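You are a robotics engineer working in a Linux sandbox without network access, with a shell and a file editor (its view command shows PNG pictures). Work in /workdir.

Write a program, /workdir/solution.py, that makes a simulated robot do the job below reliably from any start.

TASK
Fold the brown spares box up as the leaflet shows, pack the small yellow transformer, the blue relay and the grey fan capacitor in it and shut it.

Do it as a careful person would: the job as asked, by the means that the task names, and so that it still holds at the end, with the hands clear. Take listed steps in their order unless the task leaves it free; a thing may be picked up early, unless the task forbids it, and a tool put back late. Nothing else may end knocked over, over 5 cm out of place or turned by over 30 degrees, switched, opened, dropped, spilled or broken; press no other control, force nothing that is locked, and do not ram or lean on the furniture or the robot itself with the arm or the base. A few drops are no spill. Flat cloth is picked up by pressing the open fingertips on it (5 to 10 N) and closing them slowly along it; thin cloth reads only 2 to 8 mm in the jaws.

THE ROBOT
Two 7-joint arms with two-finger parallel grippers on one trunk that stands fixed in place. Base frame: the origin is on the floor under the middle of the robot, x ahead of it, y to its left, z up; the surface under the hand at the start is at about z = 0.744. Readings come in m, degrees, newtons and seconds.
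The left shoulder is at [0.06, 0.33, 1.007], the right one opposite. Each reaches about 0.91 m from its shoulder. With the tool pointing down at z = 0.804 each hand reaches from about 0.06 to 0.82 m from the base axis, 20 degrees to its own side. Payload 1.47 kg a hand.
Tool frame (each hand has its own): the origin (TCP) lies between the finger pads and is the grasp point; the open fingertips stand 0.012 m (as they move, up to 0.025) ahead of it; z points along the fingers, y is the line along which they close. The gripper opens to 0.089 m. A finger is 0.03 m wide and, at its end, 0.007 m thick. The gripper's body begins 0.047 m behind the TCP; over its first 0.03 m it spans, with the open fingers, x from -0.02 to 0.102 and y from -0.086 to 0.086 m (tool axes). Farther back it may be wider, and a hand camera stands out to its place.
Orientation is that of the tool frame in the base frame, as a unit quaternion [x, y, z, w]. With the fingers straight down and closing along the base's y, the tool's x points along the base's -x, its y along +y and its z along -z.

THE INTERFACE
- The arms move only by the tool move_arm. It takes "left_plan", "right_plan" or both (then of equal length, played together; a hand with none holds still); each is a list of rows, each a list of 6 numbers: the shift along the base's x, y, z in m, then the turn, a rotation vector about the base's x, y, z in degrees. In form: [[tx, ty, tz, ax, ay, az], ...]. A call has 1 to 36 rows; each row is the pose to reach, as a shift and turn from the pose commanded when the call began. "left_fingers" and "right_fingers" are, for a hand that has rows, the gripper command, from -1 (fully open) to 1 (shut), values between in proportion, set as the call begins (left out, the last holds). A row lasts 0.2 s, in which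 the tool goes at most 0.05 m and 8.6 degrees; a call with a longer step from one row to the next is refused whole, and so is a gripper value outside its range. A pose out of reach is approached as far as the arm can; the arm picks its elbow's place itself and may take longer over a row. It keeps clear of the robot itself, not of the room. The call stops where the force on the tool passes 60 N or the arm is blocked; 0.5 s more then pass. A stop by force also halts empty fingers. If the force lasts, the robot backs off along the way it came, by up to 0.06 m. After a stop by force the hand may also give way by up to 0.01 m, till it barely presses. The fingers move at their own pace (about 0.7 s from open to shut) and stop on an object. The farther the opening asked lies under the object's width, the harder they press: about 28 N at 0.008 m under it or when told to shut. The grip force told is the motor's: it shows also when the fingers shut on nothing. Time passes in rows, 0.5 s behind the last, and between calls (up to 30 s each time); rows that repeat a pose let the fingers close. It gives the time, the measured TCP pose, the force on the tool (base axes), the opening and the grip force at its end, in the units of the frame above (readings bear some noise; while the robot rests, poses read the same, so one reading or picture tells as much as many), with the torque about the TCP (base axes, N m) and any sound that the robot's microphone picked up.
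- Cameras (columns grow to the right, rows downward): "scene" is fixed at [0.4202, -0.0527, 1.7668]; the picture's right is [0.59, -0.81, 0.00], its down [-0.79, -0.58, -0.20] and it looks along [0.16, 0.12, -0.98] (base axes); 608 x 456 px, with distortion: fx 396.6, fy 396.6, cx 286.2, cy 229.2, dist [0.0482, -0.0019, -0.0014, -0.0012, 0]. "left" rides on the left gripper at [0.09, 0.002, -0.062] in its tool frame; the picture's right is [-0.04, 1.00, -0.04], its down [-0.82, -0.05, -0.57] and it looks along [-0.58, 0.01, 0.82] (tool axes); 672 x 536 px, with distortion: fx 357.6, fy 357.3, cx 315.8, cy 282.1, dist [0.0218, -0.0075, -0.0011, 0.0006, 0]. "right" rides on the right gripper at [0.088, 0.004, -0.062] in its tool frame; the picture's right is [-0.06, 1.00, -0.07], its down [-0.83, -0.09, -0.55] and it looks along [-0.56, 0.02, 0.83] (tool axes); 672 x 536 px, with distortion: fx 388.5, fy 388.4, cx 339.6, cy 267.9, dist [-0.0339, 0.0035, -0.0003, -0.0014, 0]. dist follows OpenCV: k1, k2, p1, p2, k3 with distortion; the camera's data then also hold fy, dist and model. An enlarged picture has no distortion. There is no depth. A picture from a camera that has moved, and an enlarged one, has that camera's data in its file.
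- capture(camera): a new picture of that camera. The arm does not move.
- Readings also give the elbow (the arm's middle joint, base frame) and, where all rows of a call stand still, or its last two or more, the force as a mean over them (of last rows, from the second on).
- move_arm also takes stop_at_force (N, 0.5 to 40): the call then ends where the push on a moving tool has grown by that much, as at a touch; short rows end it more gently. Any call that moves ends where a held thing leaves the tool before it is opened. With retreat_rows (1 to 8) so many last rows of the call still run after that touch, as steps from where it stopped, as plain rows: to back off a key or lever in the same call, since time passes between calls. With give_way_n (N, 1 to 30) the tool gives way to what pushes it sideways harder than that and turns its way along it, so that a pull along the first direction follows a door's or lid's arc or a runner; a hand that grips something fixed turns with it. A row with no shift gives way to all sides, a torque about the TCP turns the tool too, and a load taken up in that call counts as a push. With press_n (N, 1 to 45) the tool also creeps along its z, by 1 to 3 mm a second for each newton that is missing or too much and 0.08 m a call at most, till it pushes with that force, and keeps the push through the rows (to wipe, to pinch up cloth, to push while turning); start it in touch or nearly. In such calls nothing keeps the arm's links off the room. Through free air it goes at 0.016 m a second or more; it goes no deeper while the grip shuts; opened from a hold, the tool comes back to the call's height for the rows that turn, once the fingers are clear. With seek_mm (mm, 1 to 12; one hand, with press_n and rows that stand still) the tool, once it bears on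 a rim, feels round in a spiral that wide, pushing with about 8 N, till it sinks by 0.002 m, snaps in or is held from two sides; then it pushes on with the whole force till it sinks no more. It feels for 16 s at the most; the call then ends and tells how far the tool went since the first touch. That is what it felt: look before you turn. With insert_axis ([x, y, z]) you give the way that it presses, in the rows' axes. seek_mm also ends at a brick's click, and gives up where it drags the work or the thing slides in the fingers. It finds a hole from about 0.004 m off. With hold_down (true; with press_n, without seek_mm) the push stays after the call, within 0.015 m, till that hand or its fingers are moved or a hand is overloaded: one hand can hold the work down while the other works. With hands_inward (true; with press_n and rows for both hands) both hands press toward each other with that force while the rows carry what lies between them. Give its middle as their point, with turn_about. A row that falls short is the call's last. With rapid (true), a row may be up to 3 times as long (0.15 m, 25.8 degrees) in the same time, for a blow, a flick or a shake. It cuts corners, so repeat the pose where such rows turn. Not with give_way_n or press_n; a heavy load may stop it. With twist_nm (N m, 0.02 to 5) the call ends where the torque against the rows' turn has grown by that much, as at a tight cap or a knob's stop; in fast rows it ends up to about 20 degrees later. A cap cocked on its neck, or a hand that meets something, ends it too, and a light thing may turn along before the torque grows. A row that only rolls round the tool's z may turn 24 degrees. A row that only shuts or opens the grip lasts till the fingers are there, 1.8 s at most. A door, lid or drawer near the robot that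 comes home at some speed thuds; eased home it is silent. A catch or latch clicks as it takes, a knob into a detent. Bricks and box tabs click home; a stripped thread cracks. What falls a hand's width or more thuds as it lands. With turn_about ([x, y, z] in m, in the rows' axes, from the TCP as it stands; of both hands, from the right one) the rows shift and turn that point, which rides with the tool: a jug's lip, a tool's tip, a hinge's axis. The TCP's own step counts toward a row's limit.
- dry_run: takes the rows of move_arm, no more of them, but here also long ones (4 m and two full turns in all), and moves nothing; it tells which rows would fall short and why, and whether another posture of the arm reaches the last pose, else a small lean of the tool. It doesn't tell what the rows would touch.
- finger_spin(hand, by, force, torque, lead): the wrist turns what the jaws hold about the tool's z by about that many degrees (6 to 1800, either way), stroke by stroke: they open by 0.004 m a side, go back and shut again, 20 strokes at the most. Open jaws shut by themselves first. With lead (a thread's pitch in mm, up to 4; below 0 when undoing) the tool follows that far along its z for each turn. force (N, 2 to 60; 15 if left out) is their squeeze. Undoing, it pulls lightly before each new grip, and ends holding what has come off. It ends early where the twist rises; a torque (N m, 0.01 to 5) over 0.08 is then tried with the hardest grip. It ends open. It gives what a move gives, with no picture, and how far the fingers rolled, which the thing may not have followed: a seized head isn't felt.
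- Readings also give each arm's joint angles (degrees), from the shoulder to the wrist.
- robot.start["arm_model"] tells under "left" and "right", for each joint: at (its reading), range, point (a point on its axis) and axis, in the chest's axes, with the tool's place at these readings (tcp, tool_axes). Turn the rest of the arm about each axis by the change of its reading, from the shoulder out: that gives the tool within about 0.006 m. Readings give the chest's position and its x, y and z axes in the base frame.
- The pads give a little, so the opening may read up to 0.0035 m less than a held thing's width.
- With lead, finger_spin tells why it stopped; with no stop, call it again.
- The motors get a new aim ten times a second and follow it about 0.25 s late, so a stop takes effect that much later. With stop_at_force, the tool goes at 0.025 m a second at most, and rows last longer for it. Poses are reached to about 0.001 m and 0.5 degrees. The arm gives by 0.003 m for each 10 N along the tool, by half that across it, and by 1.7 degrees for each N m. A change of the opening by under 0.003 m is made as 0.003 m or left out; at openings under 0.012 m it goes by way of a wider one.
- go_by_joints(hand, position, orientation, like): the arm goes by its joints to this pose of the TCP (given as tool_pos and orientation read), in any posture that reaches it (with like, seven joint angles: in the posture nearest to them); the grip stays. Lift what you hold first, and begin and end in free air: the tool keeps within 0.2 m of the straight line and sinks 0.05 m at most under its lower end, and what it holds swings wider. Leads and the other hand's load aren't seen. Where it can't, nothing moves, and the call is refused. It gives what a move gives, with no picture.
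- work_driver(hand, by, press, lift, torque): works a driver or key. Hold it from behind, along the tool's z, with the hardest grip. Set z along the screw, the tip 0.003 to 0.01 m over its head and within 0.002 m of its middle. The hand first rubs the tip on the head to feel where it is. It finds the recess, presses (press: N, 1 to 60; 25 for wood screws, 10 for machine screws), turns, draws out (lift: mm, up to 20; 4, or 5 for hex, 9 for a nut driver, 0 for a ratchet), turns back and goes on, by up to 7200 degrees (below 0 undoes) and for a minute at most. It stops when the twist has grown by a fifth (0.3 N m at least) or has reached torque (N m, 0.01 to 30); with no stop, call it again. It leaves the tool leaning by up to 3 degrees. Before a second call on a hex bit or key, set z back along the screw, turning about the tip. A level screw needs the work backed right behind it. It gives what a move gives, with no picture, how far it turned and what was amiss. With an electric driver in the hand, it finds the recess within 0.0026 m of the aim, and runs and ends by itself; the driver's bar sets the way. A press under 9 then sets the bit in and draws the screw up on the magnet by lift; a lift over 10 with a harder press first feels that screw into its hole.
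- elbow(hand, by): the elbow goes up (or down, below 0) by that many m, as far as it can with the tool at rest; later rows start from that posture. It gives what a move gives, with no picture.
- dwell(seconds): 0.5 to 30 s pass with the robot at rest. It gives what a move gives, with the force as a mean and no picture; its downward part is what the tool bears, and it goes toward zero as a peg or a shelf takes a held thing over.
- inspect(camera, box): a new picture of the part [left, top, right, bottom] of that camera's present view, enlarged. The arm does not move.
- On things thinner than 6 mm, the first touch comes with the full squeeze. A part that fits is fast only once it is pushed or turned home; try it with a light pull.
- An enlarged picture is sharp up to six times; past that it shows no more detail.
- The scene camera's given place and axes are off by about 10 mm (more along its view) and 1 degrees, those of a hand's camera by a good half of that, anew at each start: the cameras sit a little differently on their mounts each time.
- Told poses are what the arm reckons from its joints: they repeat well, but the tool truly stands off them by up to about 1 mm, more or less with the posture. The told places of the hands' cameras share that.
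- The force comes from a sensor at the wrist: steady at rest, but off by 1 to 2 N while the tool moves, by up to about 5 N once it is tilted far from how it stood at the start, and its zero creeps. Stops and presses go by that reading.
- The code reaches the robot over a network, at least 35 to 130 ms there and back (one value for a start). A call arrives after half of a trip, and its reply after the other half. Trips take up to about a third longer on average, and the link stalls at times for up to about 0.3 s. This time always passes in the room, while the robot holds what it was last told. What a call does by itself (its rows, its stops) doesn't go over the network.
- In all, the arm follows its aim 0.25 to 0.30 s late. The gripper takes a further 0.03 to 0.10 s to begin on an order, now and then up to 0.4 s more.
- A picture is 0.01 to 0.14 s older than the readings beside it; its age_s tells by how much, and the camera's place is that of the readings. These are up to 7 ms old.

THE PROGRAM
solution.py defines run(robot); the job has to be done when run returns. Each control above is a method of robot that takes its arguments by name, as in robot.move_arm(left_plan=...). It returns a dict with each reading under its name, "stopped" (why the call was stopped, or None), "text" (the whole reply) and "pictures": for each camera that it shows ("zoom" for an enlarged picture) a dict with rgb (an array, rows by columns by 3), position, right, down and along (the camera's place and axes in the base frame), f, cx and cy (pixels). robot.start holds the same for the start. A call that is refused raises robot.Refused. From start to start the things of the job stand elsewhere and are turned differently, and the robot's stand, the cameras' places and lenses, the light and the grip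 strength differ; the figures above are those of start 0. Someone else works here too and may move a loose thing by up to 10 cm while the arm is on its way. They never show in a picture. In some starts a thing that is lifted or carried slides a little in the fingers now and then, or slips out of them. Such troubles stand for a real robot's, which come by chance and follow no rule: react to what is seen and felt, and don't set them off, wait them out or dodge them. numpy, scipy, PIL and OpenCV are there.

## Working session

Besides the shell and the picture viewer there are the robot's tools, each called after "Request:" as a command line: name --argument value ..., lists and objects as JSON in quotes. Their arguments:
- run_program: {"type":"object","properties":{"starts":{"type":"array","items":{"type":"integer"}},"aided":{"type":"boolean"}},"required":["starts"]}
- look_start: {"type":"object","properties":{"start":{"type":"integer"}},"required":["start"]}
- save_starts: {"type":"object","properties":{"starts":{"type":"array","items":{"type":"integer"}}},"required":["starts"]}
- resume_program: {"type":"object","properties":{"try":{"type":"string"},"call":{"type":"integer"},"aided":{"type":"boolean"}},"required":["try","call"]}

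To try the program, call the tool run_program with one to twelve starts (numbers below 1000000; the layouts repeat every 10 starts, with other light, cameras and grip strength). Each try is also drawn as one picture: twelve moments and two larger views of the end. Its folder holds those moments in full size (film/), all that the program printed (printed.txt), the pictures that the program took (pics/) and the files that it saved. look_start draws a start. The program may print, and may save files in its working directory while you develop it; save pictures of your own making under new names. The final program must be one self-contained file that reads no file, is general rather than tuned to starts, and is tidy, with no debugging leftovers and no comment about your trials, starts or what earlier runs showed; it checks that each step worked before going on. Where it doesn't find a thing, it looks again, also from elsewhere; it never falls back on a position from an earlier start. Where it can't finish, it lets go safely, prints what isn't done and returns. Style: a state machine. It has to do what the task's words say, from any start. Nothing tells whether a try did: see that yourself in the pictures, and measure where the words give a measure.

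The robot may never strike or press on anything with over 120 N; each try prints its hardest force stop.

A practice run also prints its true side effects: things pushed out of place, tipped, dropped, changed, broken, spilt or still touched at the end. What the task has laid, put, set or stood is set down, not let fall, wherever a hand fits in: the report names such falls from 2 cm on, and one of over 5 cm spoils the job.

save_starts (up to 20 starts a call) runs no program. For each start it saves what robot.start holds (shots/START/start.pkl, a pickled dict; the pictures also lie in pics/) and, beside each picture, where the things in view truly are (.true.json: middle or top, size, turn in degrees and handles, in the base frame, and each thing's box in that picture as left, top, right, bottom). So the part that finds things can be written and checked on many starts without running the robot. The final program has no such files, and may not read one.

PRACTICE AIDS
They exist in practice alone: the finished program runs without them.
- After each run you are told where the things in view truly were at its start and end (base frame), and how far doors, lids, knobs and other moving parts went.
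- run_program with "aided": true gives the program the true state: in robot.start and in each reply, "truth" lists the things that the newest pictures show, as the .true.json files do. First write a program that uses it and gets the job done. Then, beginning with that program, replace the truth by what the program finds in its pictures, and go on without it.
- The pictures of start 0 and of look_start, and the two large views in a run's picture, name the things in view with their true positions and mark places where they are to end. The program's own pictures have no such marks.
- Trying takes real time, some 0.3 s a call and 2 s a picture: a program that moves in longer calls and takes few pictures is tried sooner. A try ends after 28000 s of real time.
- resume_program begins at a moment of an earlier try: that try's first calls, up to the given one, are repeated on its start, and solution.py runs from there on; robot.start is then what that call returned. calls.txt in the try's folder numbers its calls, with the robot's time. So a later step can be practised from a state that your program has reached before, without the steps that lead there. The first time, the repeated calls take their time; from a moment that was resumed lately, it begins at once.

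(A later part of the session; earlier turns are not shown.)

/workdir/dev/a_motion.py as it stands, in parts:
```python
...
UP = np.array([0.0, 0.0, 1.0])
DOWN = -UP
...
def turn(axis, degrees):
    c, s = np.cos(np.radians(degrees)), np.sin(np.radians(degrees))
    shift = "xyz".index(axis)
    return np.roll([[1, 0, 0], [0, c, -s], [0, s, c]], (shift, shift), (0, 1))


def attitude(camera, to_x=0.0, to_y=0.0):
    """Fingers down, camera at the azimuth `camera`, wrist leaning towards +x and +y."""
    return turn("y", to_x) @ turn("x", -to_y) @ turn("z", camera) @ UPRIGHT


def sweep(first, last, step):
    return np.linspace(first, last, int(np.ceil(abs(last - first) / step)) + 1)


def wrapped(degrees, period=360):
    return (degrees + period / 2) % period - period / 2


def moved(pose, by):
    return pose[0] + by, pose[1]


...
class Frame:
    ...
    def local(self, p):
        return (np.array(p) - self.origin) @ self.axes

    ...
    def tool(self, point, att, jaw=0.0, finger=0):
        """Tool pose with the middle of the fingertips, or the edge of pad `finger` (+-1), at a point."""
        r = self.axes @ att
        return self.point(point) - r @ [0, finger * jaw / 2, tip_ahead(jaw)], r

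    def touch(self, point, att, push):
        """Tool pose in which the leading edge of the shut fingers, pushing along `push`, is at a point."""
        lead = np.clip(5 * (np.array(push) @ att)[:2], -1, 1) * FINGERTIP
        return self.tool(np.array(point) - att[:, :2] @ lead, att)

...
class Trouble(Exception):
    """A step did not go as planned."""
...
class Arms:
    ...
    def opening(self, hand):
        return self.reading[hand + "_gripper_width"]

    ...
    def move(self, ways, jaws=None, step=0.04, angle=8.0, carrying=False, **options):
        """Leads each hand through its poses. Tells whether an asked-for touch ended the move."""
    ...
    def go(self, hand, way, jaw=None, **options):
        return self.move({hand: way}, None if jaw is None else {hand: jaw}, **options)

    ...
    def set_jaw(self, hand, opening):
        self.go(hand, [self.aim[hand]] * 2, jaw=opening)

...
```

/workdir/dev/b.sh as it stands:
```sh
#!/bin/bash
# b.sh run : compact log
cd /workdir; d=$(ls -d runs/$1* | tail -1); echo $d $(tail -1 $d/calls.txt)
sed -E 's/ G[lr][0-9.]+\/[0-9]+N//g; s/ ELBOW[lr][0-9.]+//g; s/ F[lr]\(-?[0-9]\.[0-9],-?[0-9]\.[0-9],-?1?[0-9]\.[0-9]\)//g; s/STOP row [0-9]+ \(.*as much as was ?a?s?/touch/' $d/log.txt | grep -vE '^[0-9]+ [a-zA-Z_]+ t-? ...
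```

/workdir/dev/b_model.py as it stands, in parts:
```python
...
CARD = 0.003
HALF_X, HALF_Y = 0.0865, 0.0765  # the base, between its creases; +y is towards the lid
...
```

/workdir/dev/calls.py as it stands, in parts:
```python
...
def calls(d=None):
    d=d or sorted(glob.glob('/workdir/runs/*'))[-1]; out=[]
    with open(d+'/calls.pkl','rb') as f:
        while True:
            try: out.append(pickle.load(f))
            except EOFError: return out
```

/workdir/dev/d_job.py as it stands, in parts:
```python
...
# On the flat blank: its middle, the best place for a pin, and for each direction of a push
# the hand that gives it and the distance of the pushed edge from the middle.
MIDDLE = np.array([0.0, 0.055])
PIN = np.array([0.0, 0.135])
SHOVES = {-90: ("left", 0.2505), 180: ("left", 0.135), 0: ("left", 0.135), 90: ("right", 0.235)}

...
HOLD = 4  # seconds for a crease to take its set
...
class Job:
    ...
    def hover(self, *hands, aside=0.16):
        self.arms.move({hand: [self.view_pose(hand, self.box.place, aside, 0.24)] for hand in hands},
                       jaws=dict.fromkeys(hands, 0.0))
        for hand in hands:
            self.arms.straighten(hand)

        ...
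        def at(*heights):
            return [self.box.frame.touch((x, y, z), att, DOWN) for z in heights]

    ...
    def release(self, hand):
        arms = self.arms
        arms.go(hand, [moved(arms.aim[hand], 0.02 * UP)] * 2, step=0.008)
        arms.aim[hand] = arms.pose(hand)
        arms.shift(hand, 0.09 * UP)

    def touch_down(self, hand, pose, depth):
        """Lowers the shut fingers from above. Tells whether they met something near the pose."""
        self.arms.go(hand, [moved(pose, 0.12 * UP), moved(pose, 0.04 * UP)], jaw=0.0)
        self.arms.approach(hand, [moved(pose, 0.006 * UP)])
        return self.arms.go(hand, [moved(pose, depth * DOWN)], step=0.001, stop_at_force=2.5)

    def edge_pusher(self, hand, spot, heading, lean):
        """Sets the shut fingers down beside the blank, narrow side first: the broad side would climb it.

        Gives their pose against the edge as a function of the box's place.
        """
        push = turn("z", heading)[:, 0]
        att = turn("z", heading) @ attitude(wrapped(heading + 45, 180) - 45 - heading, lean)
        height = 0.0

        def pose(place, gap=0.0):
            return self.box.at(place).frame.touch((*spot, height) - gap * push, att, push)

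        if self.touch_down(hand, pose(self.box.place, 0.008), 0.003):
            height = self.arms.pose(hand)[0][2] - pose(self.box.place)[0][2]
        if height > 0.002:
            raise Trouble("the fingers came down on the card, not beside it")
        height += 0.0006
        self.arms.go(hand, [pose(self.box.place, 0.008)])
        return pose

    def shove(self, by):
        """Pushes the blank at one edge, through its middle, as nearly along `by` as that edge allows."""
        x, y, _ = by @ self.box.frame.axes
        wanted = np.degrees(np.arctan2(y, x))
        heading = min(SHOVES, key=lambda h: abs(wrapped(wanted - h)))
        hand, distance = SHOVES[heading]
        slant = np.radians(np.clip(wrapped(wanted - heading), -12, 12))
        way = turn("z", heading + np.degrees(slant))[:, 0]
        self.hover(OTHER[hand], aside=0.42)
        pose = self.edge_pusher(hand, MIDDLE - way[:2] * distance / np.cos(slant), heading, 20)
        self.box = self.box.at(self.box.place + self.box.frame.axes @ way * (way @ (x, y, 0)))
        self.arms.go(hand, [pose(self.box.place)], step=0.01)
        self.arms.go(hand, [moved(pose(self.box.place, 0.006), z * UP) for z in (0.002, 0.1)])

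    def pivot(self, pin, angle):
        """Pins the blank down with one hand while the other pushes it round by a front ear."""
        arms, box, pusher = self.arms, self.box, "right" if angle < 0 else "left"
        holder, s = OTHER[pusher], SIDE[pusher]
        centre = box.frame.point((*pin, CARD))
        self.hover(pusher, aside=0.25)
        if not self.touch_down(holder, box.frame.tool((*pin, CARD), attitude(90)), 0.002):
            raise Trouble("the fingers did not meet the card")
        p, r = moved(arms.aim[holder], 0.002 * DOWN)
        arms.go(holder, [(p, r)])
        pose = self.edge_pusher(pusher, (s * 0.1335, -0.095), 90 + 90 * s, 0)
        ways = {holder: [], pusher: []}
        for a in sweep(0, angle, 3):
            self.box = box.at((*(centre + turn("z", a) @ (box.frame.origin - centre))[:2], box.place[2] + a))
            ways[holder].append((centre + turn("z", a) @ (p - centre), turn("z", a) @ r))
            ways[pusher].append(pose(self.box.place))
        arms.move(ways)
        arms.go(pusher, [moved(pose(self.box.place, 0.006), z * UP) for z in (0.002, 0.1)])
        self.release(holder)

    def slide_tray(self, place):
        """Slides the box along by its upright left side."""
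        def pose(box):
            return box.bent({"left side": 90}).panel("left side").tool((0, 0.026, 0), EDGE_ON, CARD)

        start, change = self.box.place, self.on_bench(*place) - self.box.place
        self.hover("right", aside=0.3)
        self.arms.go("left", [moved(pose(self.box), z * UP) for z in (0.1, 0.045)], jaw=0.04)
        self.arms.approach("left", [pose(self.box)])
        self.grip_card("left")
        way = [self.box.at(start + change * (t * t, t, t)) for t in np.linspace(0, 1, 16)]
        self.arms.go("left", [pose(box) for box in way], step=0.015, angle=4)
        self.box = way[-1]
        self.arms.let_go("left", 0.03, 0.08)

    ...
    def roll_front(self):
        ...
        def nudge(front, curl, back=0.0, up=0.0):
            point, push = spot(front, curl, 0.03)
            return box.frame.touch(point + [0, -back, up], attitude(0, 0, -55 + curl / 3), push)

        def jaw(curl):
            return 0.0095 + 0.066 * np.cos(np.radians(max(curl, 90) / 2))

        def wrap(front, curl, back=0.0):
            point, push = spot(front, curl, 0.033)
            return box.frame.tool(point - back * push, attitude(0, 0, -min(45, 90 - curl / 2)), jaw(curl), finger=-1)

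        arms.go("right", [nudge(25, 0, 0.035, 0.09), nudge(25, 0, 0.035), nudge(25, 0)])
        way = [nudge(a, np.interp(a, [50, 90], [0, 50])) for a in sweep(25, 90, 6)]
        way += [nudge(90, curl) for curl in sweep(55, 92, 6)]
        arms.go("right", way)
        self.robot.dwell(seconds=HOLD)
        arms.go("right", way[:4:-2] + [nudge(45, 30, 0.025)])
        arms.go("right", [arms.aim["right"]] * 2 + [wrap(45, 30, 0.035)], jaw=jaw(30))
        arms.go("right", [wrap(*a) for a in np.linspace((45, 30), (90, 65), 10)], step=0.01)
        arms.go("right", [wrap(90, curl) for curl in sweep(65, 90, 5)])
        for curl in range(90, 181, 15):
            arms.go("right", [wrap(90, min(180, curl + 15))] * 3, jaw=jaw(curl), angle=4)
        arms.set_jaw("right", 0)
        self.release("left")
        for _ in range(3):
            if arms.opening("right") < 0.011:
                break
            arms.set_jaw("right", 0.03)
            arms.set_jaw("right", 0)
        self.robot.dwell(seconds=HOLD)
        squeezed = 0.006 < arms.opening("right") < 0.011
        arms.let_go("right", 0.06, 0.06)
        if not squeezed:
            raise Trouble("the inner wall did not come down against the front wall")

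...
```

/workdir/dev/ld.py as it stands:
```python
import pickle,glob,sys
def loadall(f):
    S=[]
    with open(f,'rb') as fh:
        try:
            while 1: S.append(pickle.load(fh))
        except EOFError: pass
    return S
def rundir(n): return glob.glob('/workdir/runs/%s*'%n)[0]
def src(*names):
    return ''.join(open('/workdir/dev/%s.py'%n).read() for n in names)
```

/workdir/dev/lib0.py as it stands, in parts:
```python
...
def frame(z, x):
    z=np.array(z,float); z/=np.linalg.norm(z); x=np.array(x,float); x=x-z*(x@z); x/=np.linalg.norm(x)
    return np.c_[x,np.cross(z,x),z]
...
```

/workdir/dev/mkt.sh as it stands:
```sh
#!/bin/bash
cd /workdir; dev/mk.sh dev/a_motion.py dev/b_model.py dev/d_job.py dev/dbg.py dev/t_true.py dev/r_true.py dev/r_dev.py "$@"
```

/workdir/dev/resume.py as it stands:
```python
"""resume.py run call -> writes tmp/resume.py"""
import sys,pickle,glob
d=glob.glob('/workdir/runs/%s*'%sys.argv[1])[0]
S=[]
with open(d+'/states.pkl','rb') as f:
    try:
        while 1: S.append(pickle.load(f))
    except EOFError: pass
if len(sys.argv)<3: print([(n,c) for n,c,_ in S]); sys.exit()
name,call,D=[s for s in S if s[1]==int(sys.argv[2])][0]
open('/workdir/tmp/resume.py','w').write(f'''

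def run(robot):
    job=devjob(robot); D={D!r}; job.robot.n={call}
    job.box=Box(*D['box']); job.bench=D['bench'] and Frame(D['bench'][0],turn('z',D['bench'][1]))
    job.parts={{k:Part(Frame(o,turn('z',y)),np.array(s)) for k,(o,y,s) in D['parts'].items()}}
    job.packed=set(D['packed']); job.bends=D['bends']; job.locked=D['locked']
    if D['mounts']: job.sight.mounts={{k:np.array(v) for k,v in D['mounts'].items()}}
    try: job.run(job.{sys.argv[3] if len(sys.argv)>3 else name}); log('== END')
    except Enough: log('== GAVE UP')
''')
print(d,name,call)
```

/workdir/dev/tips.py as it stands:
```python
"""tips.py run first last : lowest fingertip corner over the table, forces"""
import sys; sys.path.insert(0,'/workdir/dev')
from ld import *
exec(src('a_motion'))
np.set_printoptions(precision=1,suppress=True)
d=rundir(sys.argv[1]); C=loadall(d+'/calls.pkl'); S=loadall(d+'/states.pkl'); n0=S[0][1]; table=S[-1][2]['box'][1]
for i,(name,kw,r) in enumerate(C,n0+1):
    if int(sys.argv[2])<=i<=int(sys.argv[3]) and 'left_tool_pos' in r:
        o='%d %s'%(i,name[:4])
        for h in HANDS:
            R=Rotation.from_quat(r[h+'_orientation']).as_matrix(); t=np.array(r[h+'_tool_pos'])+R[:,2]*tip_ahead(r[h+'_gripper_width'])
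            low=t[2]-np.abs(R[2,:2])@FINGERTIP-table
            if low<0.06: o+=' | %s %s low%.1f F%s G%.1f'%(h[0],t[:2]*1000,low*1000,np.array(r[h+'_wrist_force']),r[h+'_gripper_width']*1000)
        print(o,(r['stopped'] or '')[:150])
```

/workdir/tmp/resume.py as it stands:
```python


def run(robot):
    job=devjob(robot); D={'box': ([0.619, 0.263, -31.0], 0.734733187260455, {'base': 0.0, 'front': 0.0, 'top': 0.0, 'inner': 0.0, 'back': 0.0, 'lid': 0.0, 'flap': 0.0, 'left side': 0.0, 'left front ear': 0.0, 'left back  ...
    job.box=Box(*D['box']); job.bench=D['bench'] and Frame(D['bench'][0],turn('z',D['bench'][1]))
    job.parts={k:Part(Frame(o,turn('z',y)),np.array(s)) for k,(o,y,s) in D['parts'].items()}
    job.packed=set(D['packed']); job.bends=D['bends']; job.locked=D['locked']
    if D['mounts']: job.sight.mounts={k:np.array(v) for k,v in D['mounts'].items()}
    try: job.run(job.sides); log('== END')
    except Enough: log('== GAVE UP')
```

```bash
cd /workdir; python3 - <<'E'
import sys; sys.path.insert(0,'dev')
from ld import *
C=loadall(rundir('049')+'/calls.pkl')
print(C[108-87][2]['text'][:900])
E
python3 dev/tips.py 049 120 180 | cut -c1-150 | grep '|' | grep -v 'low[34][0-9]'; dev/b.sh 049 | head -30; cat tmp/*46*.py 2>/dev/null | tail -5; tail -45 runs/046_start3/solution.py
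```

```text
time_s: 171.2
left_tool_pos: [0.5882, 0.0816, 0.7623]
left_orientation: [0.858, 0.514, 0.001, 0.002]
left_wrist_force: [0.2, 0.0, 0.5]
left_wrist_torque: [-0.01, 0.02, 0.02]
left_gripper_width: 0.0
left_finger_force: 21.7
left_joint angles: [9.8, 38.5, 17.6, 100.2, -15.9, 43.3, 97.3]
left_elbow: [0.2759, 0.2771, 1.205]
right_tool_pos: [0.6129, -0.1605, 0.7596]
right_orientation: [0.971, -0.239, 0.001, 0.002]
right_wrist_force: [0.1, -0.2, 0.6]
right_wrist_torque: [0.03, 0.04, -0.01]
right_gripper_width: 0.0
right_finger_force: 23.2
right_joint angles: [17.5, 36.6, -0.4, 101.8, 0.0, 41.6, 44.9]
right_elbow: [0.2671, -0.2649, 1.2109]
right joints allow a turn about the tool's z of: [160.0, -250.0]
chest position: [0.0, 0.0001, 1.0072]
chest axes: [[1.0, 0.0, 0.0], [0.0, 1.0, 0.0], [0.0, 0.0, 1.0]]
stopped in row 8 (right hand): the force on the tool changed by as much as was asked; the com
121 move | l [571.3  61.8] low8.9 F[ 0.1 -0.1  0.1] G0.0 
122 move | l [571.6  61.7] low3.1 F[0.1 0.  0.2] G0.0 stopped in row 8 (left hand): the force on the tool changed by as much as was asked; the command
123 move | l [571.6  61.6] low3.1 F[-1.6  1.   3.8] G0.0 
125 move | l [571.7  61.6] low3.1 F[-1.4  1.   3.7] G0.0 | r [ 532.6 -153.9] low6.2 F[ 0.2  0.2 -0.2] G0.0 
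126 move | l [571.7  61.6] low3.1 F[0.1 0.  0.3] G0.0 | r [ 532.6 -153.8] low0.5 F[ 0.2 -0.2  0.2] G0.0 stopped in row 8 (right hand): the force on th
127 move | l [571.7  61.6] low3.1 F[-0.1  0.1  0.3] G0.0 | r [ 532.5 -153.8] low0.5 F[0.2 0.  0. ] G0.0 
128 move | l [571.8  60.9] low3.7 F[0.3 0.  0.8] G0.0 | r [389.1 -52. ] low1.5 F[ 0.6 -0.2  0.7] G0.0 
129 move | l [571.8  60.9] low3.3 F[ 0.   0.2 -0.2] G0.0 
130 move | l [571.6  60.8] low23.4 F[ 0.1 -0.2 -0.2] G0.0 
138 move | l [387.3 195.4] low5.5 F[-0.2 -0.1 -0.3] G0.0 
139 move | l [387.  195.9] low-3.6 F[ 0.1 -0.1 -0.3] G0.0 
140 move | l [386.9 195.9] low-0.1 F[-0.1  0.2 -0.3] G0.0 
141 move | l [431.7 152.9] low0.1 F[-0.3 -0.1  0.5] G0.0 
150 move | l [605.5  86.5] low9.1 F[ 0.1  0.1 -0.2] G0.0 
151 move | l [605.9  86.5] low3.4 F[ 0.2 -0.1  0.2] G0.0 stopped in row 8 (left hand): the force on the tool changed by as much as was asked; the comm
152 move | l [605.9  86.5] low3.3 F[-1.6  1.1  3.6] G0.0 
154 move | l [605.9  86.5] low3.3 F[-1.6  1.1  4.2] G0.0 | r [ 516.9 -158.4] low5.7 F[0.2 0.1 0.3] G0.0 
155 move | l [605.9  86.5] low3.4 F[0.3 0.  0.5] G0.0 | r [ 517.4 -158.6] low0.7 F[ 0.4 -0.2 -0.1] G0.0 stopped in row 8 (right hand): the force on th
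156 move | l [605.9  86.5] low3.4 F[0.4 0.1 0.2] G0.0 | r [ 517.3 -158.5] low0.7 F[ 0.3 -0.1 -0.2] G0.0 
157 move | l [606.   86.3] low3.7 F[ 0.1 -0.3  0.1] G0.0 | r [389.9 -52.3] low1.2 F[ 0.7 -0.5 -0.4] G0.0 
158 move | l [606.1  86.3] low3.6 F[ 0.   0.  -0.3] G0.0 
159 move | l [605.4  86.5] low22.9 F[ 0.   0.1 -0.4] G0.0 
168 move | r [593.6 126.4] low8.6 F[0.2 0.1 0.1] G0.0 
169 move | r [593.8 126.6] low3.8 F[ 0.  -0.2  0.7] G0.0 stopped in row 8 (right hand): the force on the tool changed by as much as was asked; the com
170 move | r [593.8 126.6] low3.7 F[-1.2 -1.4  3.3] G0.0 
172 move | l [325.1 199.9] low5.9 F[ 0.1 -0.1 -0.2] G0.0 | r [593.9 126.6] low3.7 F[-1.1 -1.5  3.6] G0.0 
173 move | l [324.4 199.6] low-2.7 F[ 0.3 -0.1 -0.2] G0.0 | r [593.9 126.6] low3.7 F[-1.1 -1.3  3.4] G0.0 
174 move | l [324.5 199.9] low0.6 F[ 0.1  0.  -0.3] G0.0 | r [593.9 126.6] low3.7 F[-1.1 -1.4  3.4] G0.0 
175 move | l [327.5  60.2] low0.3 F[-0.1  0.2  0. ] G0.0 | r [594.6 127.2] low3.7 F[-0.4 -0.8  5. ] G0.0 
176 move | r [594.6 127.2] low3.7 F[-0.1 -0.9  4.4] G0.0 
177 move | r [593.8 127.1] low21.6 F[ 0.4 -0.4 -0.5] G0.0 
runs/049_start3 243 410.4 s move_arm
== sides at call 86
87 moveLR box(619,263,737)y-31t0
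94 moveL touch
96 moveL box(519,-3,737)y-28t0
== sides at call 97
104 moveL touch
108 moveR touch
110 moveLR RS1 FW-4 box(480,22,737)y-42t0
111 moveR FW-2
== sides at call 113
122 moveL touch
123 moveL box(480,22,736)y-42t0
126 moveR box(480,22,737)y-42t0 touch
128 moveLR RS0 RFE-2 FW-3 box(458,53,736)y-54t0
129 moveR FW-2
== sides at call 131
141 moveL RFE0 BW-2 LID-1 box(496,23,737)y-52t4
142 moveL BW0 LID0 box(496,23,737)y-52t0
== sides at call 142
151 moveL touch
155 moveR touch
157 moveLR RFE-2 BW-1 box(466,83,736)y-71t1
158 moveR box(466,83,736)y-71t0
== sides at call 160
169 moveR box(466,83,737)y-71t0 touch
175 moveLR LFE-1 FW-1 BW0 box(506,30,737)y-45t0
== sides at call 178
179 moveLR RFE0
185 moveL touch
Sight=TrueSight


MAXTROUBLE=3
class Enough(Exception): pass
def devjob(robot):
    spy=Spy(robot); job=Job(spy); n=[0]; V=Counter()
    def pr(*a):
        log('PRINT',*a); n[0]+=1
        if n[0]>=MAXTROUBLE: raise Enough
    globals()['print']=pr
    import functools,types
    for name in 'survey clear sides ears front_wall roll back_wall wings flap pack shut'.split():
        def mk(f,name=name):
            @functools.wraps(f)
            def g(self):
                log('== %s at call %d'%(name,spy.n))
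                with open('states.pkl','ab') as fh: pickle.dump((name,spy.n,dump_job(self)),fh)
                V[name]+=1
                if name=='shut' and V[name]>3: raise Enough
                return f(self)
            return g
        if not hasattr(getattr(Job,name),'__wrapped__'): setattr(Job,name,mk(getattr(Job,name)))
    return job
def dump_job(j):
    return dict(box=(j.box.place.tolist(),float(j.box.table),{k:float(v) for k,v in j.box.angle.items()}),bench=None if j.bench is None else (j.bench.origin.tolist(),float(j.bench.yaw)),
        parts={k:(p.frame.origin.tolist(),float(p.frame.yaw),p.size.tolist()) for k,p in j.parts.items()},packed=sorted(j.packed),bends={k:float(v) for k,v in j.bends.items()},locked=bool(j.locked),
        mounts={k:np.array(v).tolist() for k,v in getattr(j.sight,'mounts',{}).items()})
def run(robot):
    try: devjob(robot).run(); log('== END')
    except Enough: log('== GAVE UP')


def run(robot):
    job=devjob(robot); arms=job.arms
    job.box=true_box(job.robot.T,0.7347); job.hover('right',aside=0.45)
    for label,s,jaw in (('pad',1,0.088),('narrow',-1,0),('broadlean',1,0),('narrowlean',-1,0),('broad',1,0)):
        for z in (0.0022,0.0015,0.001,0.0005,0.0,-0.0008):
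            box=true_box(job.robot.T,0.7347)
            if label=='pad': Q=lambda x,h: box.frame.tool((s*x,0.055,h+0.0006),attitude(90,5),jaw,finger=1)
            else:
                att={'broad':attitude(90),'narrow':attitude(0),'narrowlean':attitude(0,-s*20),'broadlean':attitude(90,-s*20)}[label]
                Q=lambda x,h: box.frame.touch((s*x,0.055,h),att,(-s,0,0))
            arms.go('left',[Q(0.143,0.05),Q(0.143,0.02)],jaw=jaw); arms.go('left',[Q(0.143,z)],step=0.003); arms.go('left',[Q(0.125,z)],step=0.008); f=arms.reading['left_wrist_force']; dz=arms.give('left')[2]; arms.shift('left',0.04*UP)
            log('TRIAL',label,z,np.round(true_box(job.robot.T).place-box.place,3),f,round(dz*1000,1))
```

```bash
cd /workdir; python3 - <<'E'
s=open('dev/d_job.py').read()
a=s.index('    def edge_pusher('); b=s.index('    def shove(')
s=s[:a]+'''    def edge_pusher(self, hand, spot, heading, lean=0):
        """Sets the shut fingers down beside the blank, narrow side first: the broad side would climb it.

        Gives their pose against the edge for any place of the box. Off the table they go lower.
        """
        push = turn("z", heading)[:, 0]
        att = turn("z", heading) @ attitude(wrapped(heading + 45, 180) - 45 - heading, lean)
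        height = 0.0

        def pose(gap=0.0):
            p, r = self.box.frame.touch((*spot, height) - gap * push, att, push)
            return p + np.interp(self.bench.local(p)[0], [-0.035, -0.02], [0.005, 0]) * DOWN, r

        if self.touch_down(hand, pose(0.008), 0.003):
            height = self.arms.pose(hand)[0][2] - pose(0.008)[0][2]
        if height > 0.002:
            raise Trouble("the fingers did not come down beside the card")
        height += 0.0004
        self.arms.go(hand, [pose(0.008)])
        return pose

'''+s[b:]
s=s.replace('''        hand, distance = SHOVES[heading]''','''        hand, distance, lean = SHOVES[heading]''')
s=s.replace('''np.cos(slant), heading, 20)''','''np.cos(slant), heading, lean)''')
s=s.replace('''        self.arms.go(hand, [pose(self.box.place)], step=0.01)
        self.arms.go(hand, [moved(pose(self.box.place, 0.006), z * UP) for z in (0.002, 0.1)])''','''        self.arms.go(hand, [pose()], step=0.01)
        self.arms.go(hand, [pose(0.006), moved(pose(0.006), 0.1 * UP)])''')
a=s.index('        self.hover(pusher, aside=0.25)'); b=s.index('    def slide_tray(')
s=s[:a]+'''        pose = self.edge_pusher(pusher, (s * 0.1335, -0.093), 90 + 90 * s)
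        if not self.touch_down(holder, box.frame.tool((*pin, CARD), attitude(90)), 0.002):
            raise Trouble("the fingers did not meet the card")
        p, r = moved(arms.aim[holder], 0.002 * DOWN)
        ways = {holder: [(p, r)], pusher: [pose(0.004)]}
        for a in sweep(0, angle, 2.5):
            self.box = box.at((*(centre + turn("z", a) @ (box.frame.origin - centre))[:2], box.place[2] + a))
            ways[holder].append((centre + turn("z", a) @ (p - centre), turn("z", a) @ r))
            ways[pusher].append(pose(-0.002))
        arms.move(ways)
        arms.go(pusher, [pose(0.006), moved(pose(0.006), 0.1 * UP)])
        self.release(holder)

'''+s[b:]
s=s.replace('''# the hand that gives it and the distance of the pushed edge from the middle.''','''# the hand that gives it, the distance of the pushed edge from the middle and the wrist's lean.''')
s=s.replace('''SHOVES = {-90: ("left", 0.2505), 180: ("left", 0.135), 0: ("left", 0.135), 90: ("right", 0.235)}''','''SHOVES = {-90: ("left", 0.2505, 20), 180: ("left", 0.135, 20), 0: ("left", 0.135, 0), 90: ("right", 0.235, 0)}''')
open('dev/d_job.py','w').write(s)
E
dev/mkt.sh tmp/resume.py
```

```text
(no output)
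```

Request:
resume_program --try "043_start3" --call 86 --aided true

```text
start 3: the program ran to its end; ended at 925 s after 403 calls; force stops 0; side effects: none; picture: runs/050_start3/film.png
truly, at the start (base frame, m): brown spares box middle [0.619, 0.263, 0.736], turned -31.0 degrees; small yellow transformer middle [0.651, -0.126, 0.746], turned 137.0 degrees; brown spares box inside top [0.619, 0.264, 0.738], turned -31.0 degrees; blue relay middle [0.805, -0.038, 0.746], turned 37.0 degrees; grey fan capacitor middle [0.724, -0.069, 0.745], turned -47.0 degrees; brown spares box left front ear middle [0.471, 0.233, 0.736], turned to -0.0 degrees (shut 90.0, open 0.0); brown spares box inner wall middle [0.538, 0.13, 0.736], turned to 0.0 degrees (shut 90.0, open 0.0); brown spares box wall top middle [0.552, 0.153, 0.736], turned to -0.0 degrees (shut 90.0, open 0.0); brown spares box front wall middle [0.566, 0.177, 0.736], turned to -0.0 degrees (shut 90.0, open 0.0); brown spares box left side middle [0.524, 0.32, 0.736], turned to -0.0 degrees (shut 90.0, open 0.0); brown spares box right front ear middle [0.66, 0.118, 0.736], turned to -0.0 degrees (shut 90.0, open 0.0); brown spares box left back ear middle [0.576, 0.406, 0.736], turned to 0.0 degrees (shut 90.0, open 0.0); brown spares box right side middle [0.713, 0.206, 0.736], turned to 0.0 degrees (shut 90.0, open 0.0); brown spares box back wall middle [0.671, 0.349, 0.736], turned to -0.0 degrees (shut 90.0, open 0.0); brown spares box right back ear middle [0.765, 0.291, 0.736], turned to 0.0 degrees (shut 90.0, open 0.0)
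truly, at the end (base frame, m): brown spares box inside top [0.602, 0.095, 0.738], turned 2.0 degrees; brown spares box wall top middle [0.605, 0.02, 0.785], turned to 81.7 degrees (shut 90.0, open 0.0); brown spares box back wall middle [0.599, 0.171, 0.761], turned to 87.4 degrees (shut 90.0, open 0.0); brown spares box front wall middle [0.605, 0.017, 0.761], turned to 89.5 degrees (shut 90.0, open 0.0); brown spares box inner wall middle [0.605, 0.024, 0.762], turned to 97.3 degrees (shut 90.0, open 0.0); brown spares box lid flap middle [0.605, 0.028, 0.763], turned to 86.4 degrees (shut 90.0, open 0.0); brown spares box lid middle [0.602, 0.101, 0.784], turned to 93.2 degrees (shut 90.0, open 0.0); brown spares box left lid wing middle [0.521, 0.095, 0.765], turned to 94.5 degrees (shut 90.0, open 0.0); brown spares box left side middle [0.516, 0.09, 0.761], turned to 90.3 degrees (shut 90.0, open 0.0); brown spares box right lid wing middle [0.682, 0.101, 0.765], turned to 95.0 degrees (shut 90.0, open 0.0); brown spares box right side middle [0.688, 0.097, 0.761], turned to 91.4 degrees (shut 90.0, open 0.0)
truly, parts that move: brown spares box left front ear turns from 90 (shut) to 0 (open) degrees: -0 at the start, -71.2 to 153.3 on the way, 89.6 at the end; brown spares box inner wall turns from 90 (shut) to 0 (open) degrees: 0 at the start, 0 to 109.2 on the way, 97.3 at the end; brown spares box wall top turns from 90 (shut) to 0 (open) degrees: -0 at the start, -0 to 98.8 on the way, 81.7 at the end; brown spares box front wall turns from 90 (shut) to 0 (open) degrees: -0 at the start, -1.8 to 90.6 on the way, 89.5 at the end; brown spares box left side turns from 90 (shut) to 0 (open) degrees: -0 at the start, -0 to 159.6 on the way, 90.3 at the end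; brown spares box right front ear turns from 90 (shut) to 0 (open) degrees: -0 at the start, -68.4 to 153.8 on the way, 89.6 at the end; brown spares box left back ear turns from 90 (shut) to 0 (open) degrees: 0 at the start, -74.4 to 159 on the way, 89.4 at the end; brown spares box right side turns from 90 (shut) to 0 (open) degrees: 0 at the start, 0 to 158.9 on the way, 91.4 at the end
```

```bash
cd /workdir; python3 dev/s.py 050; python3 dev/tips.py 050 90 130 | cut -c1-150| grep '|' | grep -v 'low[34][0-9]'
```

```text
##### 050_start3 489 924.5 s capture
sides@86 box(522,-5,737)y-27t0 
sides@97 box(485,106,736)y-85t0 
sides@111 LS92 LFE-39 LBE-40 box(488,105,736)y-84t0 Fmax29
sides@127 RS92 RFE-37 RBE-39 box(490,106,736)y-85t0 Fmax27
sides@142  
ears@145 box(494,107,736)y-84t0 LFE88 LBE92 
ears@169 RFE89 box(496,107,737)y-84t0 RBE93 
ears@193  
front_wall@196 box(499,106,736)y-84t0 FW47 
front_wall@211  
roll@214 box(560,83,737)y2t0 
    PRINT While trying to roll the inner wall over and lock its tabs: the inner wall did not come down against the front wall
roll@224 box(562,78,736)y2t0 FW52 WT57 IW44 
roll@265 box(565,76,737)y2t0 FW90 IW104 WT75 
    305 STOP row 9 (right hand): the force on the tool changed by as much as was a heard:click, click
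roll@299 WT82 IW97 box(565,76,737)y2t0 
roll@306  
back_wall@309 box(566,76,736)y2t0 BW42 
back_wall@325  
    357 JOINTSr[  -6   28   16  136  112   77 -168]
    358 JOINTSr[  -1   31   19  130  118   72 -168]
    359 JOINTSr[  -1   31   19  130  118   72 -168]
    365 JOINTSr[  -6   28   16  136  112   76 -167]
    366 JOINTSr[   2   34   20  126  121   68 -167]
    367 JOINTSr[   2   34   20  126  121   68 -168]
    368 JOINTSr[   3   35   21  123  122   67 -167]
    369 JOINTSr[   4   35   20  123  121   68 -167]
    371 JOINTSr[   4   36   21  123  122   67 -167]
    372 JOINTSr[  -4   29   16  134  113   76 -167]
wings@328 box(602,94,736)y2t0 RW95 LW95 
wings@379  
flap@383 box(602,93,736)y2t0 FL55 
flap@395  
pack@399  
pack@416  
pack@437  
pack@459  
shut@468 box(602,94,736)y2t0 BW89 LID93 FL86 RBE90 
shut@486 LBE89 
END  
93 move | l [741.6 571.1] low5.9 F[-0.1  0.  -0.1] G0.0 
94 move | l [742.3 571.4] low0.0 F[0.2 0.1 0.2] G0.0 stopped in row 9 (left hand): the force on the tool changed by as much as was asked; the commande
95 move | l [742.4 571.3] low0.0 F[ 0.   0.  -0.1] G0.0 
96 move | l [646.7 296.8] low0.8 F[-0.1 -0.1 -0.2] G0.0 
102 move | r [ 618.9 -159. ] low5.7 F[0.5 0.2 0.6] G0.0 
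103 move | r [ 618.7 -159. ] low0.6 F[ 0.  -0.3  0.3] G0.0 stopped in row 8 (right hand): the force on the tool changed by as much as was asked; the c
104 move | r [ 618.8 -159. ] low0.6 F[-0.1 -0.2  0.1] G0.0 
106 move | l [589.5  83.3] low9.1 F[ 0.2 -0.1 -0.2] G0.0 | r [ 619.3 -158.6] low1.0 F[ 0.3 -0.2 -0.3] G0.0 
107 move | l [590.1  83.6] low3.2 F[ 0.1 -0.1  0.3] G0.0 | r [ 619.3 -158.6] low1.0 F[ 0.2 -0.3 -0.2] G0.0 stopped in row 8 (left hand): the force on 
108 move | l [590.7  83.3] low3.2 F[0.6 1.2 6. ] G0.0 | r [391.9 -50. ] low-4.0 F[ 0.4 -1.7  0. ] G0.0 
109 move | l [590.6  83.3] low3.2 F[0.8 1.2 5.2] G0.0 
110 move | l [589.4  82.3] low21.1 F[ 0.1  0.  -0.4] G0.0 
117 move | r [525.4 103.9] low11.7 F[ 0.   0.1 -0.4] G0.0 
118 move | r [525.9 105. ] low3.5 F[-0.1 -0.1 -0.1] G0.0 
119 move | r [525.5 104.7] low2.4 F[-7.7 -7.  15.9] G0.0 
122 move | l [427.5 245.5] low-32.3 F[0.3 0.3 0. ] G0.0 | r [525.9 105.1] low2.4 F[-5.9 -5.2 14.6] G0.0 
123 move | l [436.  148.2] low15.6 F[-7.5 13.8 24.1] G0.0 | r [527.7 105.5] low5.5 F[-4.4 -5.  17.7] G0.0 
124 dwel | l [437.4 145.4] low13.3 F[-2.9  7.4 16. ] G0.0 | r [528.5 105.3] low3.4 F[-2.1 -3.  13.6] G0.0 
125 move | r [528.5 105.6] low2.2 F[-2.3 -3.5 15.4] G0.0 
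126 move | r [525.3 104.2] low10.2 F[ 0.3 -0.1 -0.7] G0.0 
```

```bash
cd /workdir; sed -n '/roll at call 224/,/roll at call 306/p' runs/050_start3/log.txt | cut -c1-150; sed -n '/roll at call 270/,/roll at call 354/p' runs/043_start9/log.txt | cut -c1-150
```

```text
== roll at call 224
225 moveLR t422
226 capt t-1
227 capt t-1
228 moveL t426
229 moveL t429
230 moveL t430
231 moveL t432 box(560,83,736)y2t0 Fl(-5.9,2.5,13.6)
232 capt t-1
233 capt t-1
234 moveR t435 box(561,83,736)y2t0 Fl(-6.6,2.8,15.6)
235 moveR t440 LFE92 RFE93 FW91 WT71 IW12 Fl(-5.4,2.4,15.2) Fr(-0.5,-1.4,2.5)
236 dwel t444 WT73 IW11 Fl(-5.1,2.3,14.7) Fr(-0.1,-1.2,2.3)
237 moveR t447 LFE88 RFE89 FW52 WT40 IW2 Fl(-4.7,2.1,14.5) Fr(-1.0,-0.5,-1.1)
238 moveR t449 Fl(-4.3,2.1,14.7)
239 moveR t452 LFE90 RFE90 FW90 WT57 IW4 box(562,82,736)y2t0 Fl(-4.1,1.8,14.3) Fr(0.1,-1.8,0.0)
240 moveR t454 WT76 IW8 Fl(-3.8,1.8,14.1) Fr(0.0,-2.3,1.8)
241 moveR t456 WT86 Fl(-3.7,1.7,14.0) Fr(-0.1,-2.3,2.2)
242 moveR t457 WT97 IW10 box(562,82,736)y1t0 Fl(-3.5,1.7,14.7) Fr(-0.4,-2.3,3.2)
243 moveR t459 FW91 WT99 IW18 Fl(-3.2,1.8,15.0) Fr(-0.9,-0.3,5.1)
244 moveR t460 FW90 WT98 IW28 Fl(-3.2,1.7,15.0) Fr(0.2,0.7,5.4) STOP row 4 (right hand): the held thing left the tool; the commanded pose 
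245 moveR t461 WT99 IW36 Fl(-3.0,1.6,14.9) Fr(-0.6,1.0,6.1)
246 moveR t463 WT98 IW52 Fl(-3.1,1.6,15.0) Fr(0.8,2.3,5.0)
247 moveR t464 IW58 Fl(-3.0,1.4,15.0) Fr(2.7,7.0,4.7) Gr21.6/12N
248 moveR t466 FW89 IW60 Fl(-2.8,1.2,14.8) Fr(1.7,5.9,5.8) Gr21.1/25N
249 moveR t467 IW61 Fl(-2.7,1.2,14.8) Fr(0.7,4.8,6.4) Gr20.9/25N
250 moveL t468 WT97 box(562,82,736)y2t0 Fr(-1.0,3.1,7.5) Gr20.9/25N
251 moveL t469 IW62 box(562,81,737)y2t0 Fr(-1.5,2.3,10.0) Gr20.5/25N
252 moveR t471 FW88 WT96 IW52 box(561,81,736)y2t0 Fr(-0.2,0.9,1.8)
253 moveR t472 FW89 WT93 IW68 box(561,81,737)y2t0 Fr(0.0,-1.2,2.6) Gr19.6/28N
254 moveR t474 FW88 IW55 box(562,80,737)y2t0 Fr(0.6,0.6,1.8)
255 moveR t475 RBE92 FW89 WT90 IW72 box(562,82,737)y2t0 Gr18.7/28N
256 moveR t476 FW88 IW62 box(562,82,736)y2t0 Fr(0.2,0.7,2.1)
257 moveR t478 FW89 WT88 IW74 box(562,82,737)y2t0 Fr(0.5,-0.2,1.6) Gr18.7/28N
258 dwel t482 WT85 IW79 Gr18.0/28N
259 moveR t484 LFE89 FW85 WT77 IW57
260 moveR t485 LFE88 RFE89 FW52 WT57 IW44 box(562,78,736)y2t0
PRINT While trying to roll the inner wall over and lock its tabs: the inner wall did not come down against the front wall
261 moveR t486
262 moveR t488 NEAR4:block/knuckle-1
263 moveR t489 NEAR4:block/knuckle-1
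264 moveL t492 NEAR12:block/knuckle-1
265 moveL t493
== roll at call 265
266 moveLR t496
267 go_b t498
268 capt t-1
269 capt t-1
270 moveL t502
271 moveL t505
272 moveL t506 box(562,78,737)y2t0
273 moveL t507 box(562,78,736)y2t0 Fl(-5.1,1.8,13.4)
274 capt t-1
275 capt t-1
276 moveR t511 Fl(-5.2,1.7,14.7)
277 moveR t516 Fl(-5.3,1.7,15.2)
278 dwel t521 box(563,78,736)y2t0 Fl(-4.5,1.4,14.2)
279 moveR t524 box(563,77,736)y2t0 Fl(-4.2,1.0,15.3)
280 moveR t526 Fl(-4.1,1.0,15.1)
281 moveR t530 LFE89 FW78 Fl(-3.9,0.9,15.3) Fr(-1.2,-3.3,1.8)
282 moveR t531 LFE90 RFE90 FW90 Fl(-3.6,1.1,15.1) Fr(-0.5,-5.3,1.4) Gr57.6/2N
283 moveR t533 FW89 box(563,78,736)y2t0 Fl(-3.5,1.0,14.9) Fr(-0.1,-4.0,2.3)
284 moveR t534 FW88 WT64 IW48 Fl(-3.5,1.0,15.2) Fr(-0.9,-1.2,1.0) STOP row 3 (right hand): the held thing left the tool; the commanded pose 
285 moveR t536 LFE89 RFE89 FW78 WT70 IW51 Fl(-3.3,0.9,14.9) Fr(-1.7,-0.2,1.0)
286 moveR t537 FW81 WT60 IW68 Fl(-3.1,0.9,14.7) Fr(-1.8,0.8,3.1) STOP row 4 (right hand): the held thing left the tool; the commanded pose 
287 moveR t538 WT61 Fl(-3.3,0.9,14.8) Fr(-2.1,2.4,2.4) Gr42.9/2N
288 moveR t540 FW84 WT59 IW78 box(563,77,736)y1t0 Fl(-3.0,0.8,14.7) Fr(-1.3,3.8,2.5) STOP row 4 (right hand): the held thing left the tool; the comman
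289 moveR t541 IW81 Fl(-3.0,0.7,14.7) Fr(-0.4,5.1,1.7) Gr36.1/3N
290 moveR t542 LFE90 RFE90 FW87 WT63 IW91 Fl(-3.0,0.8,14.8) Fr(0.2,4.4,-0.4) STOP row 4 (right hand): the held thing left the tool; the commanded pose
291 moveR t543 WT64 IW90 Fl(-2.8,0.6,14.6) Fr(1.1,5.0,-2.1) Gr27.5/2N
292 moveR t544 FW89 WT71 IW100 Fl(-2.7,0.4,14.6) Fr(0.7,3.7,-2.8)
293 moveR t546 IW103 box(564,77,737)y1t0 Fl(-2.4,0.0,14.4) Fr(1.4,4.8,-1.1) Gr13.2/11N
294 moveR t548 FW90 IW109 box(564,76,737)y2t0 Fl(-2.4,-0.1,14.3) Fr(0.5,3.0,-0.1) Gr9.2/28N
295 moveL t549 box(565,76,738)y2t0 Gr9.2/28N
296 moveL t551 Gr9.2/28N
297 dwel t555 Gr9.2/28N
298 moveR t557 WT74 IW104 box(565,76,737)y2t0
299 moveR t558 WT75
== roll at call 299
300 moveLR t561
301 go_b t564
302 capt t-1
303 capt t-1
304 moveR t566
305 moveR t569 WT82 IW97 box(565,76,736)y2t0 STOP row 9 (right hand): the force on the tool changed by as much as was a heard:click, click
306 moveR t570 box(565,76,737)y2t0
== roll at call 306
== roll at call 270
271 moveLR t490
272 go_b t491
273 capt t-1
274 capt t-1
275 moveL t496
276 moveL t498
277 moveL t499
278 moveL t501 box(557,74,744)y-10t0 Fl(-3.7,0.7,13.0)
279 capt t-1
280 capt t-1
281 moveR t505 Fl(-3.8,0.4,15.5)
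282 moveR t510 LFE93 RFE93 FW91 WT71 IW12 box(558,76,744)y-10t0 Fl(-2.6,1.7,14.4) Fr(-0.1,-2.0,3.8)
283 dwel t514 WT72 IW11 Fl(-2.4,1.8,14.7) Fr(0.2,-2.0,3.6)
284 moveR t517 LFE89 RFE88 FW52 WT40 IW2 Fl(-2.4,2.4,14.4)
285 moveR t519 Fl(-1.7,2.3,15.3)
286 moveR t522 LFE90 RFE90 FW90 WT55 IW4 box(559,76,744)y-10t0 Fl(-1.6,1.9,14.1) Fr(-1.1,-2.0,2.0)
287 moveR t524 WT74 IW8 Fl(-1.8,2.0,14.9) Fr(-0.2,-0.9,3.4)
288 moveR t526 WT83 IW9 Fl(-1.6,2.1,14.4) Fr(0.3,-0.8,3.3)
289 moveR t527 FW88 WT97 IW10 Fl(-1.6,2.0,14.3) Fr(-0.1,-1.0,3.8)
290 moveR t529 WT98 IW20 Fl(-1.4,1.8,14.2) Fr(-0.1,0.7,5.5)
291 moveR t530 WT97 IW32 box(559,75,744)y-10t0 Fl(-1.2,0.6,14.0) Fr(1.3,2.8,4.2) STOP row 4 (right hand): the held thing left the tool; the commanded 
292 moveR t531 IW38 Fl(-1.8,0.7,16.0) Fr(1.4,2.3,4.6) Gr35.4/2N
293 moveR t533 WT98 IW53 box(558,74,744)y-10t0 Fl(-1.9,0.2,15.7) Fr(1.1,3.0,3.1) Gr26.9/3N
294 moveR t534 FW89 WT97 IW62 box(558,73,744)y-10t0 Fl(-1.7,-1.1,15.5) Fr(2.6,5.5,3.9) Gr20.4/6N
295 moveR t536 WT94 IW66 Fl(-1.6,-1.3,15.5) Fr(2.1,5.4,3.7) Gr20.1/25N
296 moveR t537 IW67 Fl(-1.5,-1.7,15.3) Fr(1.8,4.8,3.8) Gr20.1/24N
297 moveL t538 WT93 box(558,70,744)y-10t0 Fr(-0.2,0.8,5.8) Gr19.7/24N
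298 moveL t540 IW68 Fr(0.2,0.8,5.9) Gr19.7/23N
299 moveR t542 FW88 WT90 IW59 Fr(0.2,-0.1,2.9)
300 moveR t543 LBE90 FW89 WT86 IW77 box(559,70,744)y-10t0 Fr(-0.1,-1.1,3.7) Gr17.7/28N
301 moveR t544 FW88 WT87 IW63 box(559,69,744)y-10t0 Fr(0.2,-0.2,3.1)
302 moveR t546 FW89 WT82 IW84 box(560,71,744)y-10t0 Fr(0.2,-1.0,3.0) Gr16.7/27N
303 moveR t547 FW88 WT83 IW67 box(559,68,744)y-10t0 Fr(0.3,-0.1,2.7)
304 moveR t548 FW89 WT79 IW88 box(560,71,744)y-10t0 Fr(0.2,-1.0,2.9) Gr16.0/27N
305 dwel t553 RS90 WT75 IW95 box(560,72,744)y-10t0 Fr(0.3,-0.7,3.1) Gr14.3/28N
306 moveR t554 LFE89 RFE89 FW84 WT71 IW64 box(560,70,744)y-10t0 Fr(0.0,-0.7,1.9)
307 moveR t556 RFE88 FW52 WT57 IW53 box(560,71,744)y-10t0
PRINT While trying to roll the inner wall over and lock its tabs: the inner wall did not come down against the front wall
308 moveR t557
309 moveR t558 NEAR4:block/knuckle-1
310 moveR t560 NEAR5:block/knuckle-1
311 moveL t561
312 moveL t562
== roll at call 312
313 moveLR t565
314 go_b t566
315 go_b t568
316 capt t-1
317 capt t-1
318 moveL t572
319 moveL t575
320 moveL t576
321 moveL t578 box(562,70,744)y-10t0 Fl(-4.1,1.1,12.4)
322 capt t-1
323 capt t-1
324 moveR t581 Fl(-4.4,1.2,15.3) Fr(-0.5,-1.3,0.9)
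325 moveR t586 Fl(-3.4,0.6,14.0)
326 dwel t590 Fl(-3.5,0.6,14.7)
327 moveR t593 Fl(-3.0,0.4,14.4) Fr(-0.2,-1.5,0.7)
328 moveR t595 box(563,70,744)y-10t0 Fl(-2.7,0.4,14.8)
329 moveR t598 LFE90 RFE90 FW87 Fl(-2.0,0.7,14.2) Fr(1.0,-3.6,2.6)
330 moveR t600 FW90 Fl(-1.9,0.8,14.2) Fr(-0.5,-3.9,2.3)
331 moveR t602 WT56 box(563,71,744)y-10t0 Fl(-1.7,1.2,15.3) Fr(-0.5,-4.2,2.5)
332 moveR t603 WT65 IW58 box(564,71,744)y-10t0 Fl(-1.2,1.5,15.3) Fr(-2.1,-7.3,3.3) Gr53.0/3N
333 moveR t605 WT74 IW70 box(565,73,744)y-10t0 Fl(-0.6,3.2,15.1) Fr(-2.3,-8.8,3.5) Gr45.6/5N
334 moveR t607 LFE92 RFE92 FW91 WT82 IW82 box(565,74,744)y-10t0 Fl(-0.5,4.8,15.3) Fr(-2.3,-9.7,4.1) Gr40.8/7N
335 moveR t608 WT76 IW92 box(565,75,744)y-10t0 Fl(-0.2,5.0,15.2) Fr(-3.4,-10.0,9.1) Gr40.5/19N
336 moveR t610 WT73 IW96 Fl(0.0,5.1,15.1) Fr(-4.0,-8.1,12.9) Gr40.8/20N
337 moveR t611 IW97 Fl(0.1,5.0,15.0) Fr(-4.3,-8.0,13.2) Gr40.8/20N
338 moveR t612 WT72 box(566,75,744)y-10t0 Fl(0.1,5.0,15.0) Fr(-4.3,-8.1,13.2) Gr40.8/20N
339 moveL t614 LFE91 WT70 IW102 box(567,78,744)y-10t0 Fr(-1.0,-3.6,11.1) Gr39.1/16N
340 moveL t616 LFE90 RFE90 FW90 WT71 IW109 box(567,80,744)y-10t0 Fr(0.6,-2.4,10.1) Gr36.4/21N
341 moveR t618 WT65 IW115 box(566,81,744)y-10t0 Fr(0.5,-0.6,1.5) Gr35.7/10N
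342 moveR t619 WT61 IW118 box(567,80,744)y-10t0 Fr(0.5,-0.7,1.3) Gr35.4/20N
343 moveR t621 WT62 IW117 Fr(0.5,-0.4,2.5) Gr35.4/8N
344 moveR t622 WT61 IW118 Fr(0.4,-0.8,3.3) Gr35.4/20N
345 moveR t623 WT62 Fr(0.6,-0.7,3.3) Gr35.4/8N
346 moveR t624 WT61 IW119 Fr(0.5,-1.0,3.3) Gr35.4/20N
347 dwel t629 box(566,81,744)y-10t0 Fr(0.2,-0.8,3.5) Gr34.7/20N
348 moveR t630 LFE89 RFE89 FW85 WT62 IW78 box(566,78,744)y-10t0 Fr(0.5,-0.6,1.6)
349 moveR t632 LFE88 RFE88 FW52 WT53 IW67 box(564,75,744)y-10t0
PRINT While trying to roll the inner wall over and lock its tabs: the inner wall did not come down against the front wall
350 moveR t633
351 moveR t635 NEAR3:block/knuckle-1
352 moveR t636 NEAR4:block/knuckle-1
353 moveL t638 NEAR12:block/knuckle-1
354 moveL t638
== roll at call 354
```

```bash
cd /workdir; python3 - <<'E'
s=open('dev/d_job.py').read()
a=s.index('        for curl in range(90, 181, 15):'); b=s.index('        squeezed = 0.006')
s=s[:a]+'''        for curl in range(90, 150, 15):
            arms.go("right", [wrap(90, curl + 15)] * 3, jaw=jaw(curl), angle=4)
        # The tabs scrape over the base. Rocking the shut jaws outward draws the inner wall up off it.
        gap = 0.024
        for _ in range(10):
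            arms.go("right", [squeeze(gap, 0)] * 3, jaw=gap + 0.006, angle=4)
            arms.set_jaw("right", 0)
            gap = arms.opening("right")
            if gap < 0.011:
                break
            arms.go("right", [squeeze(gap - 0.003, -14)] * 4, angle=2)
            gap = arms.opening("right")
        self.release("left")
        self.robot.dwell(seconds=HOLD)
'''+s[b:]
s=s.replace('''        arms.go("right", [nudge(25, 0, 0.035, 0.09)''','''        def squeeze(gap, lean):
            return box.frame.tool((0, -HALF_Y - CARD / 2, 0.012), attitude(0, 0, lean), gap, finger=1)

        arms.go("right", [nudge(25, 0, 0.035, 0.09)''')
open('dev/d_job.py','w').write(s)
s=open('dev/r_dev.py').read()
s=s.replace("if name=='shut' and V[name]>3: raise Enough","if name=='shut' and V[name]>3 or name==UNTIL: raise Enough").replace("MAXTROUBLE=3","MAXTROUBLE=3; UNTIL=None")
open('dev/r_dev.py','w').write(s)
E
python3 dev/resume.py 043_start9 270; echo "MAXTROUBLE=1; UNTIL='back_wall'" > tmp/opt.py; dev/mkt.sh tmp/resume.py tmp/opt.py
```

```text
/workdir/runs/043_start9 roll 270
```

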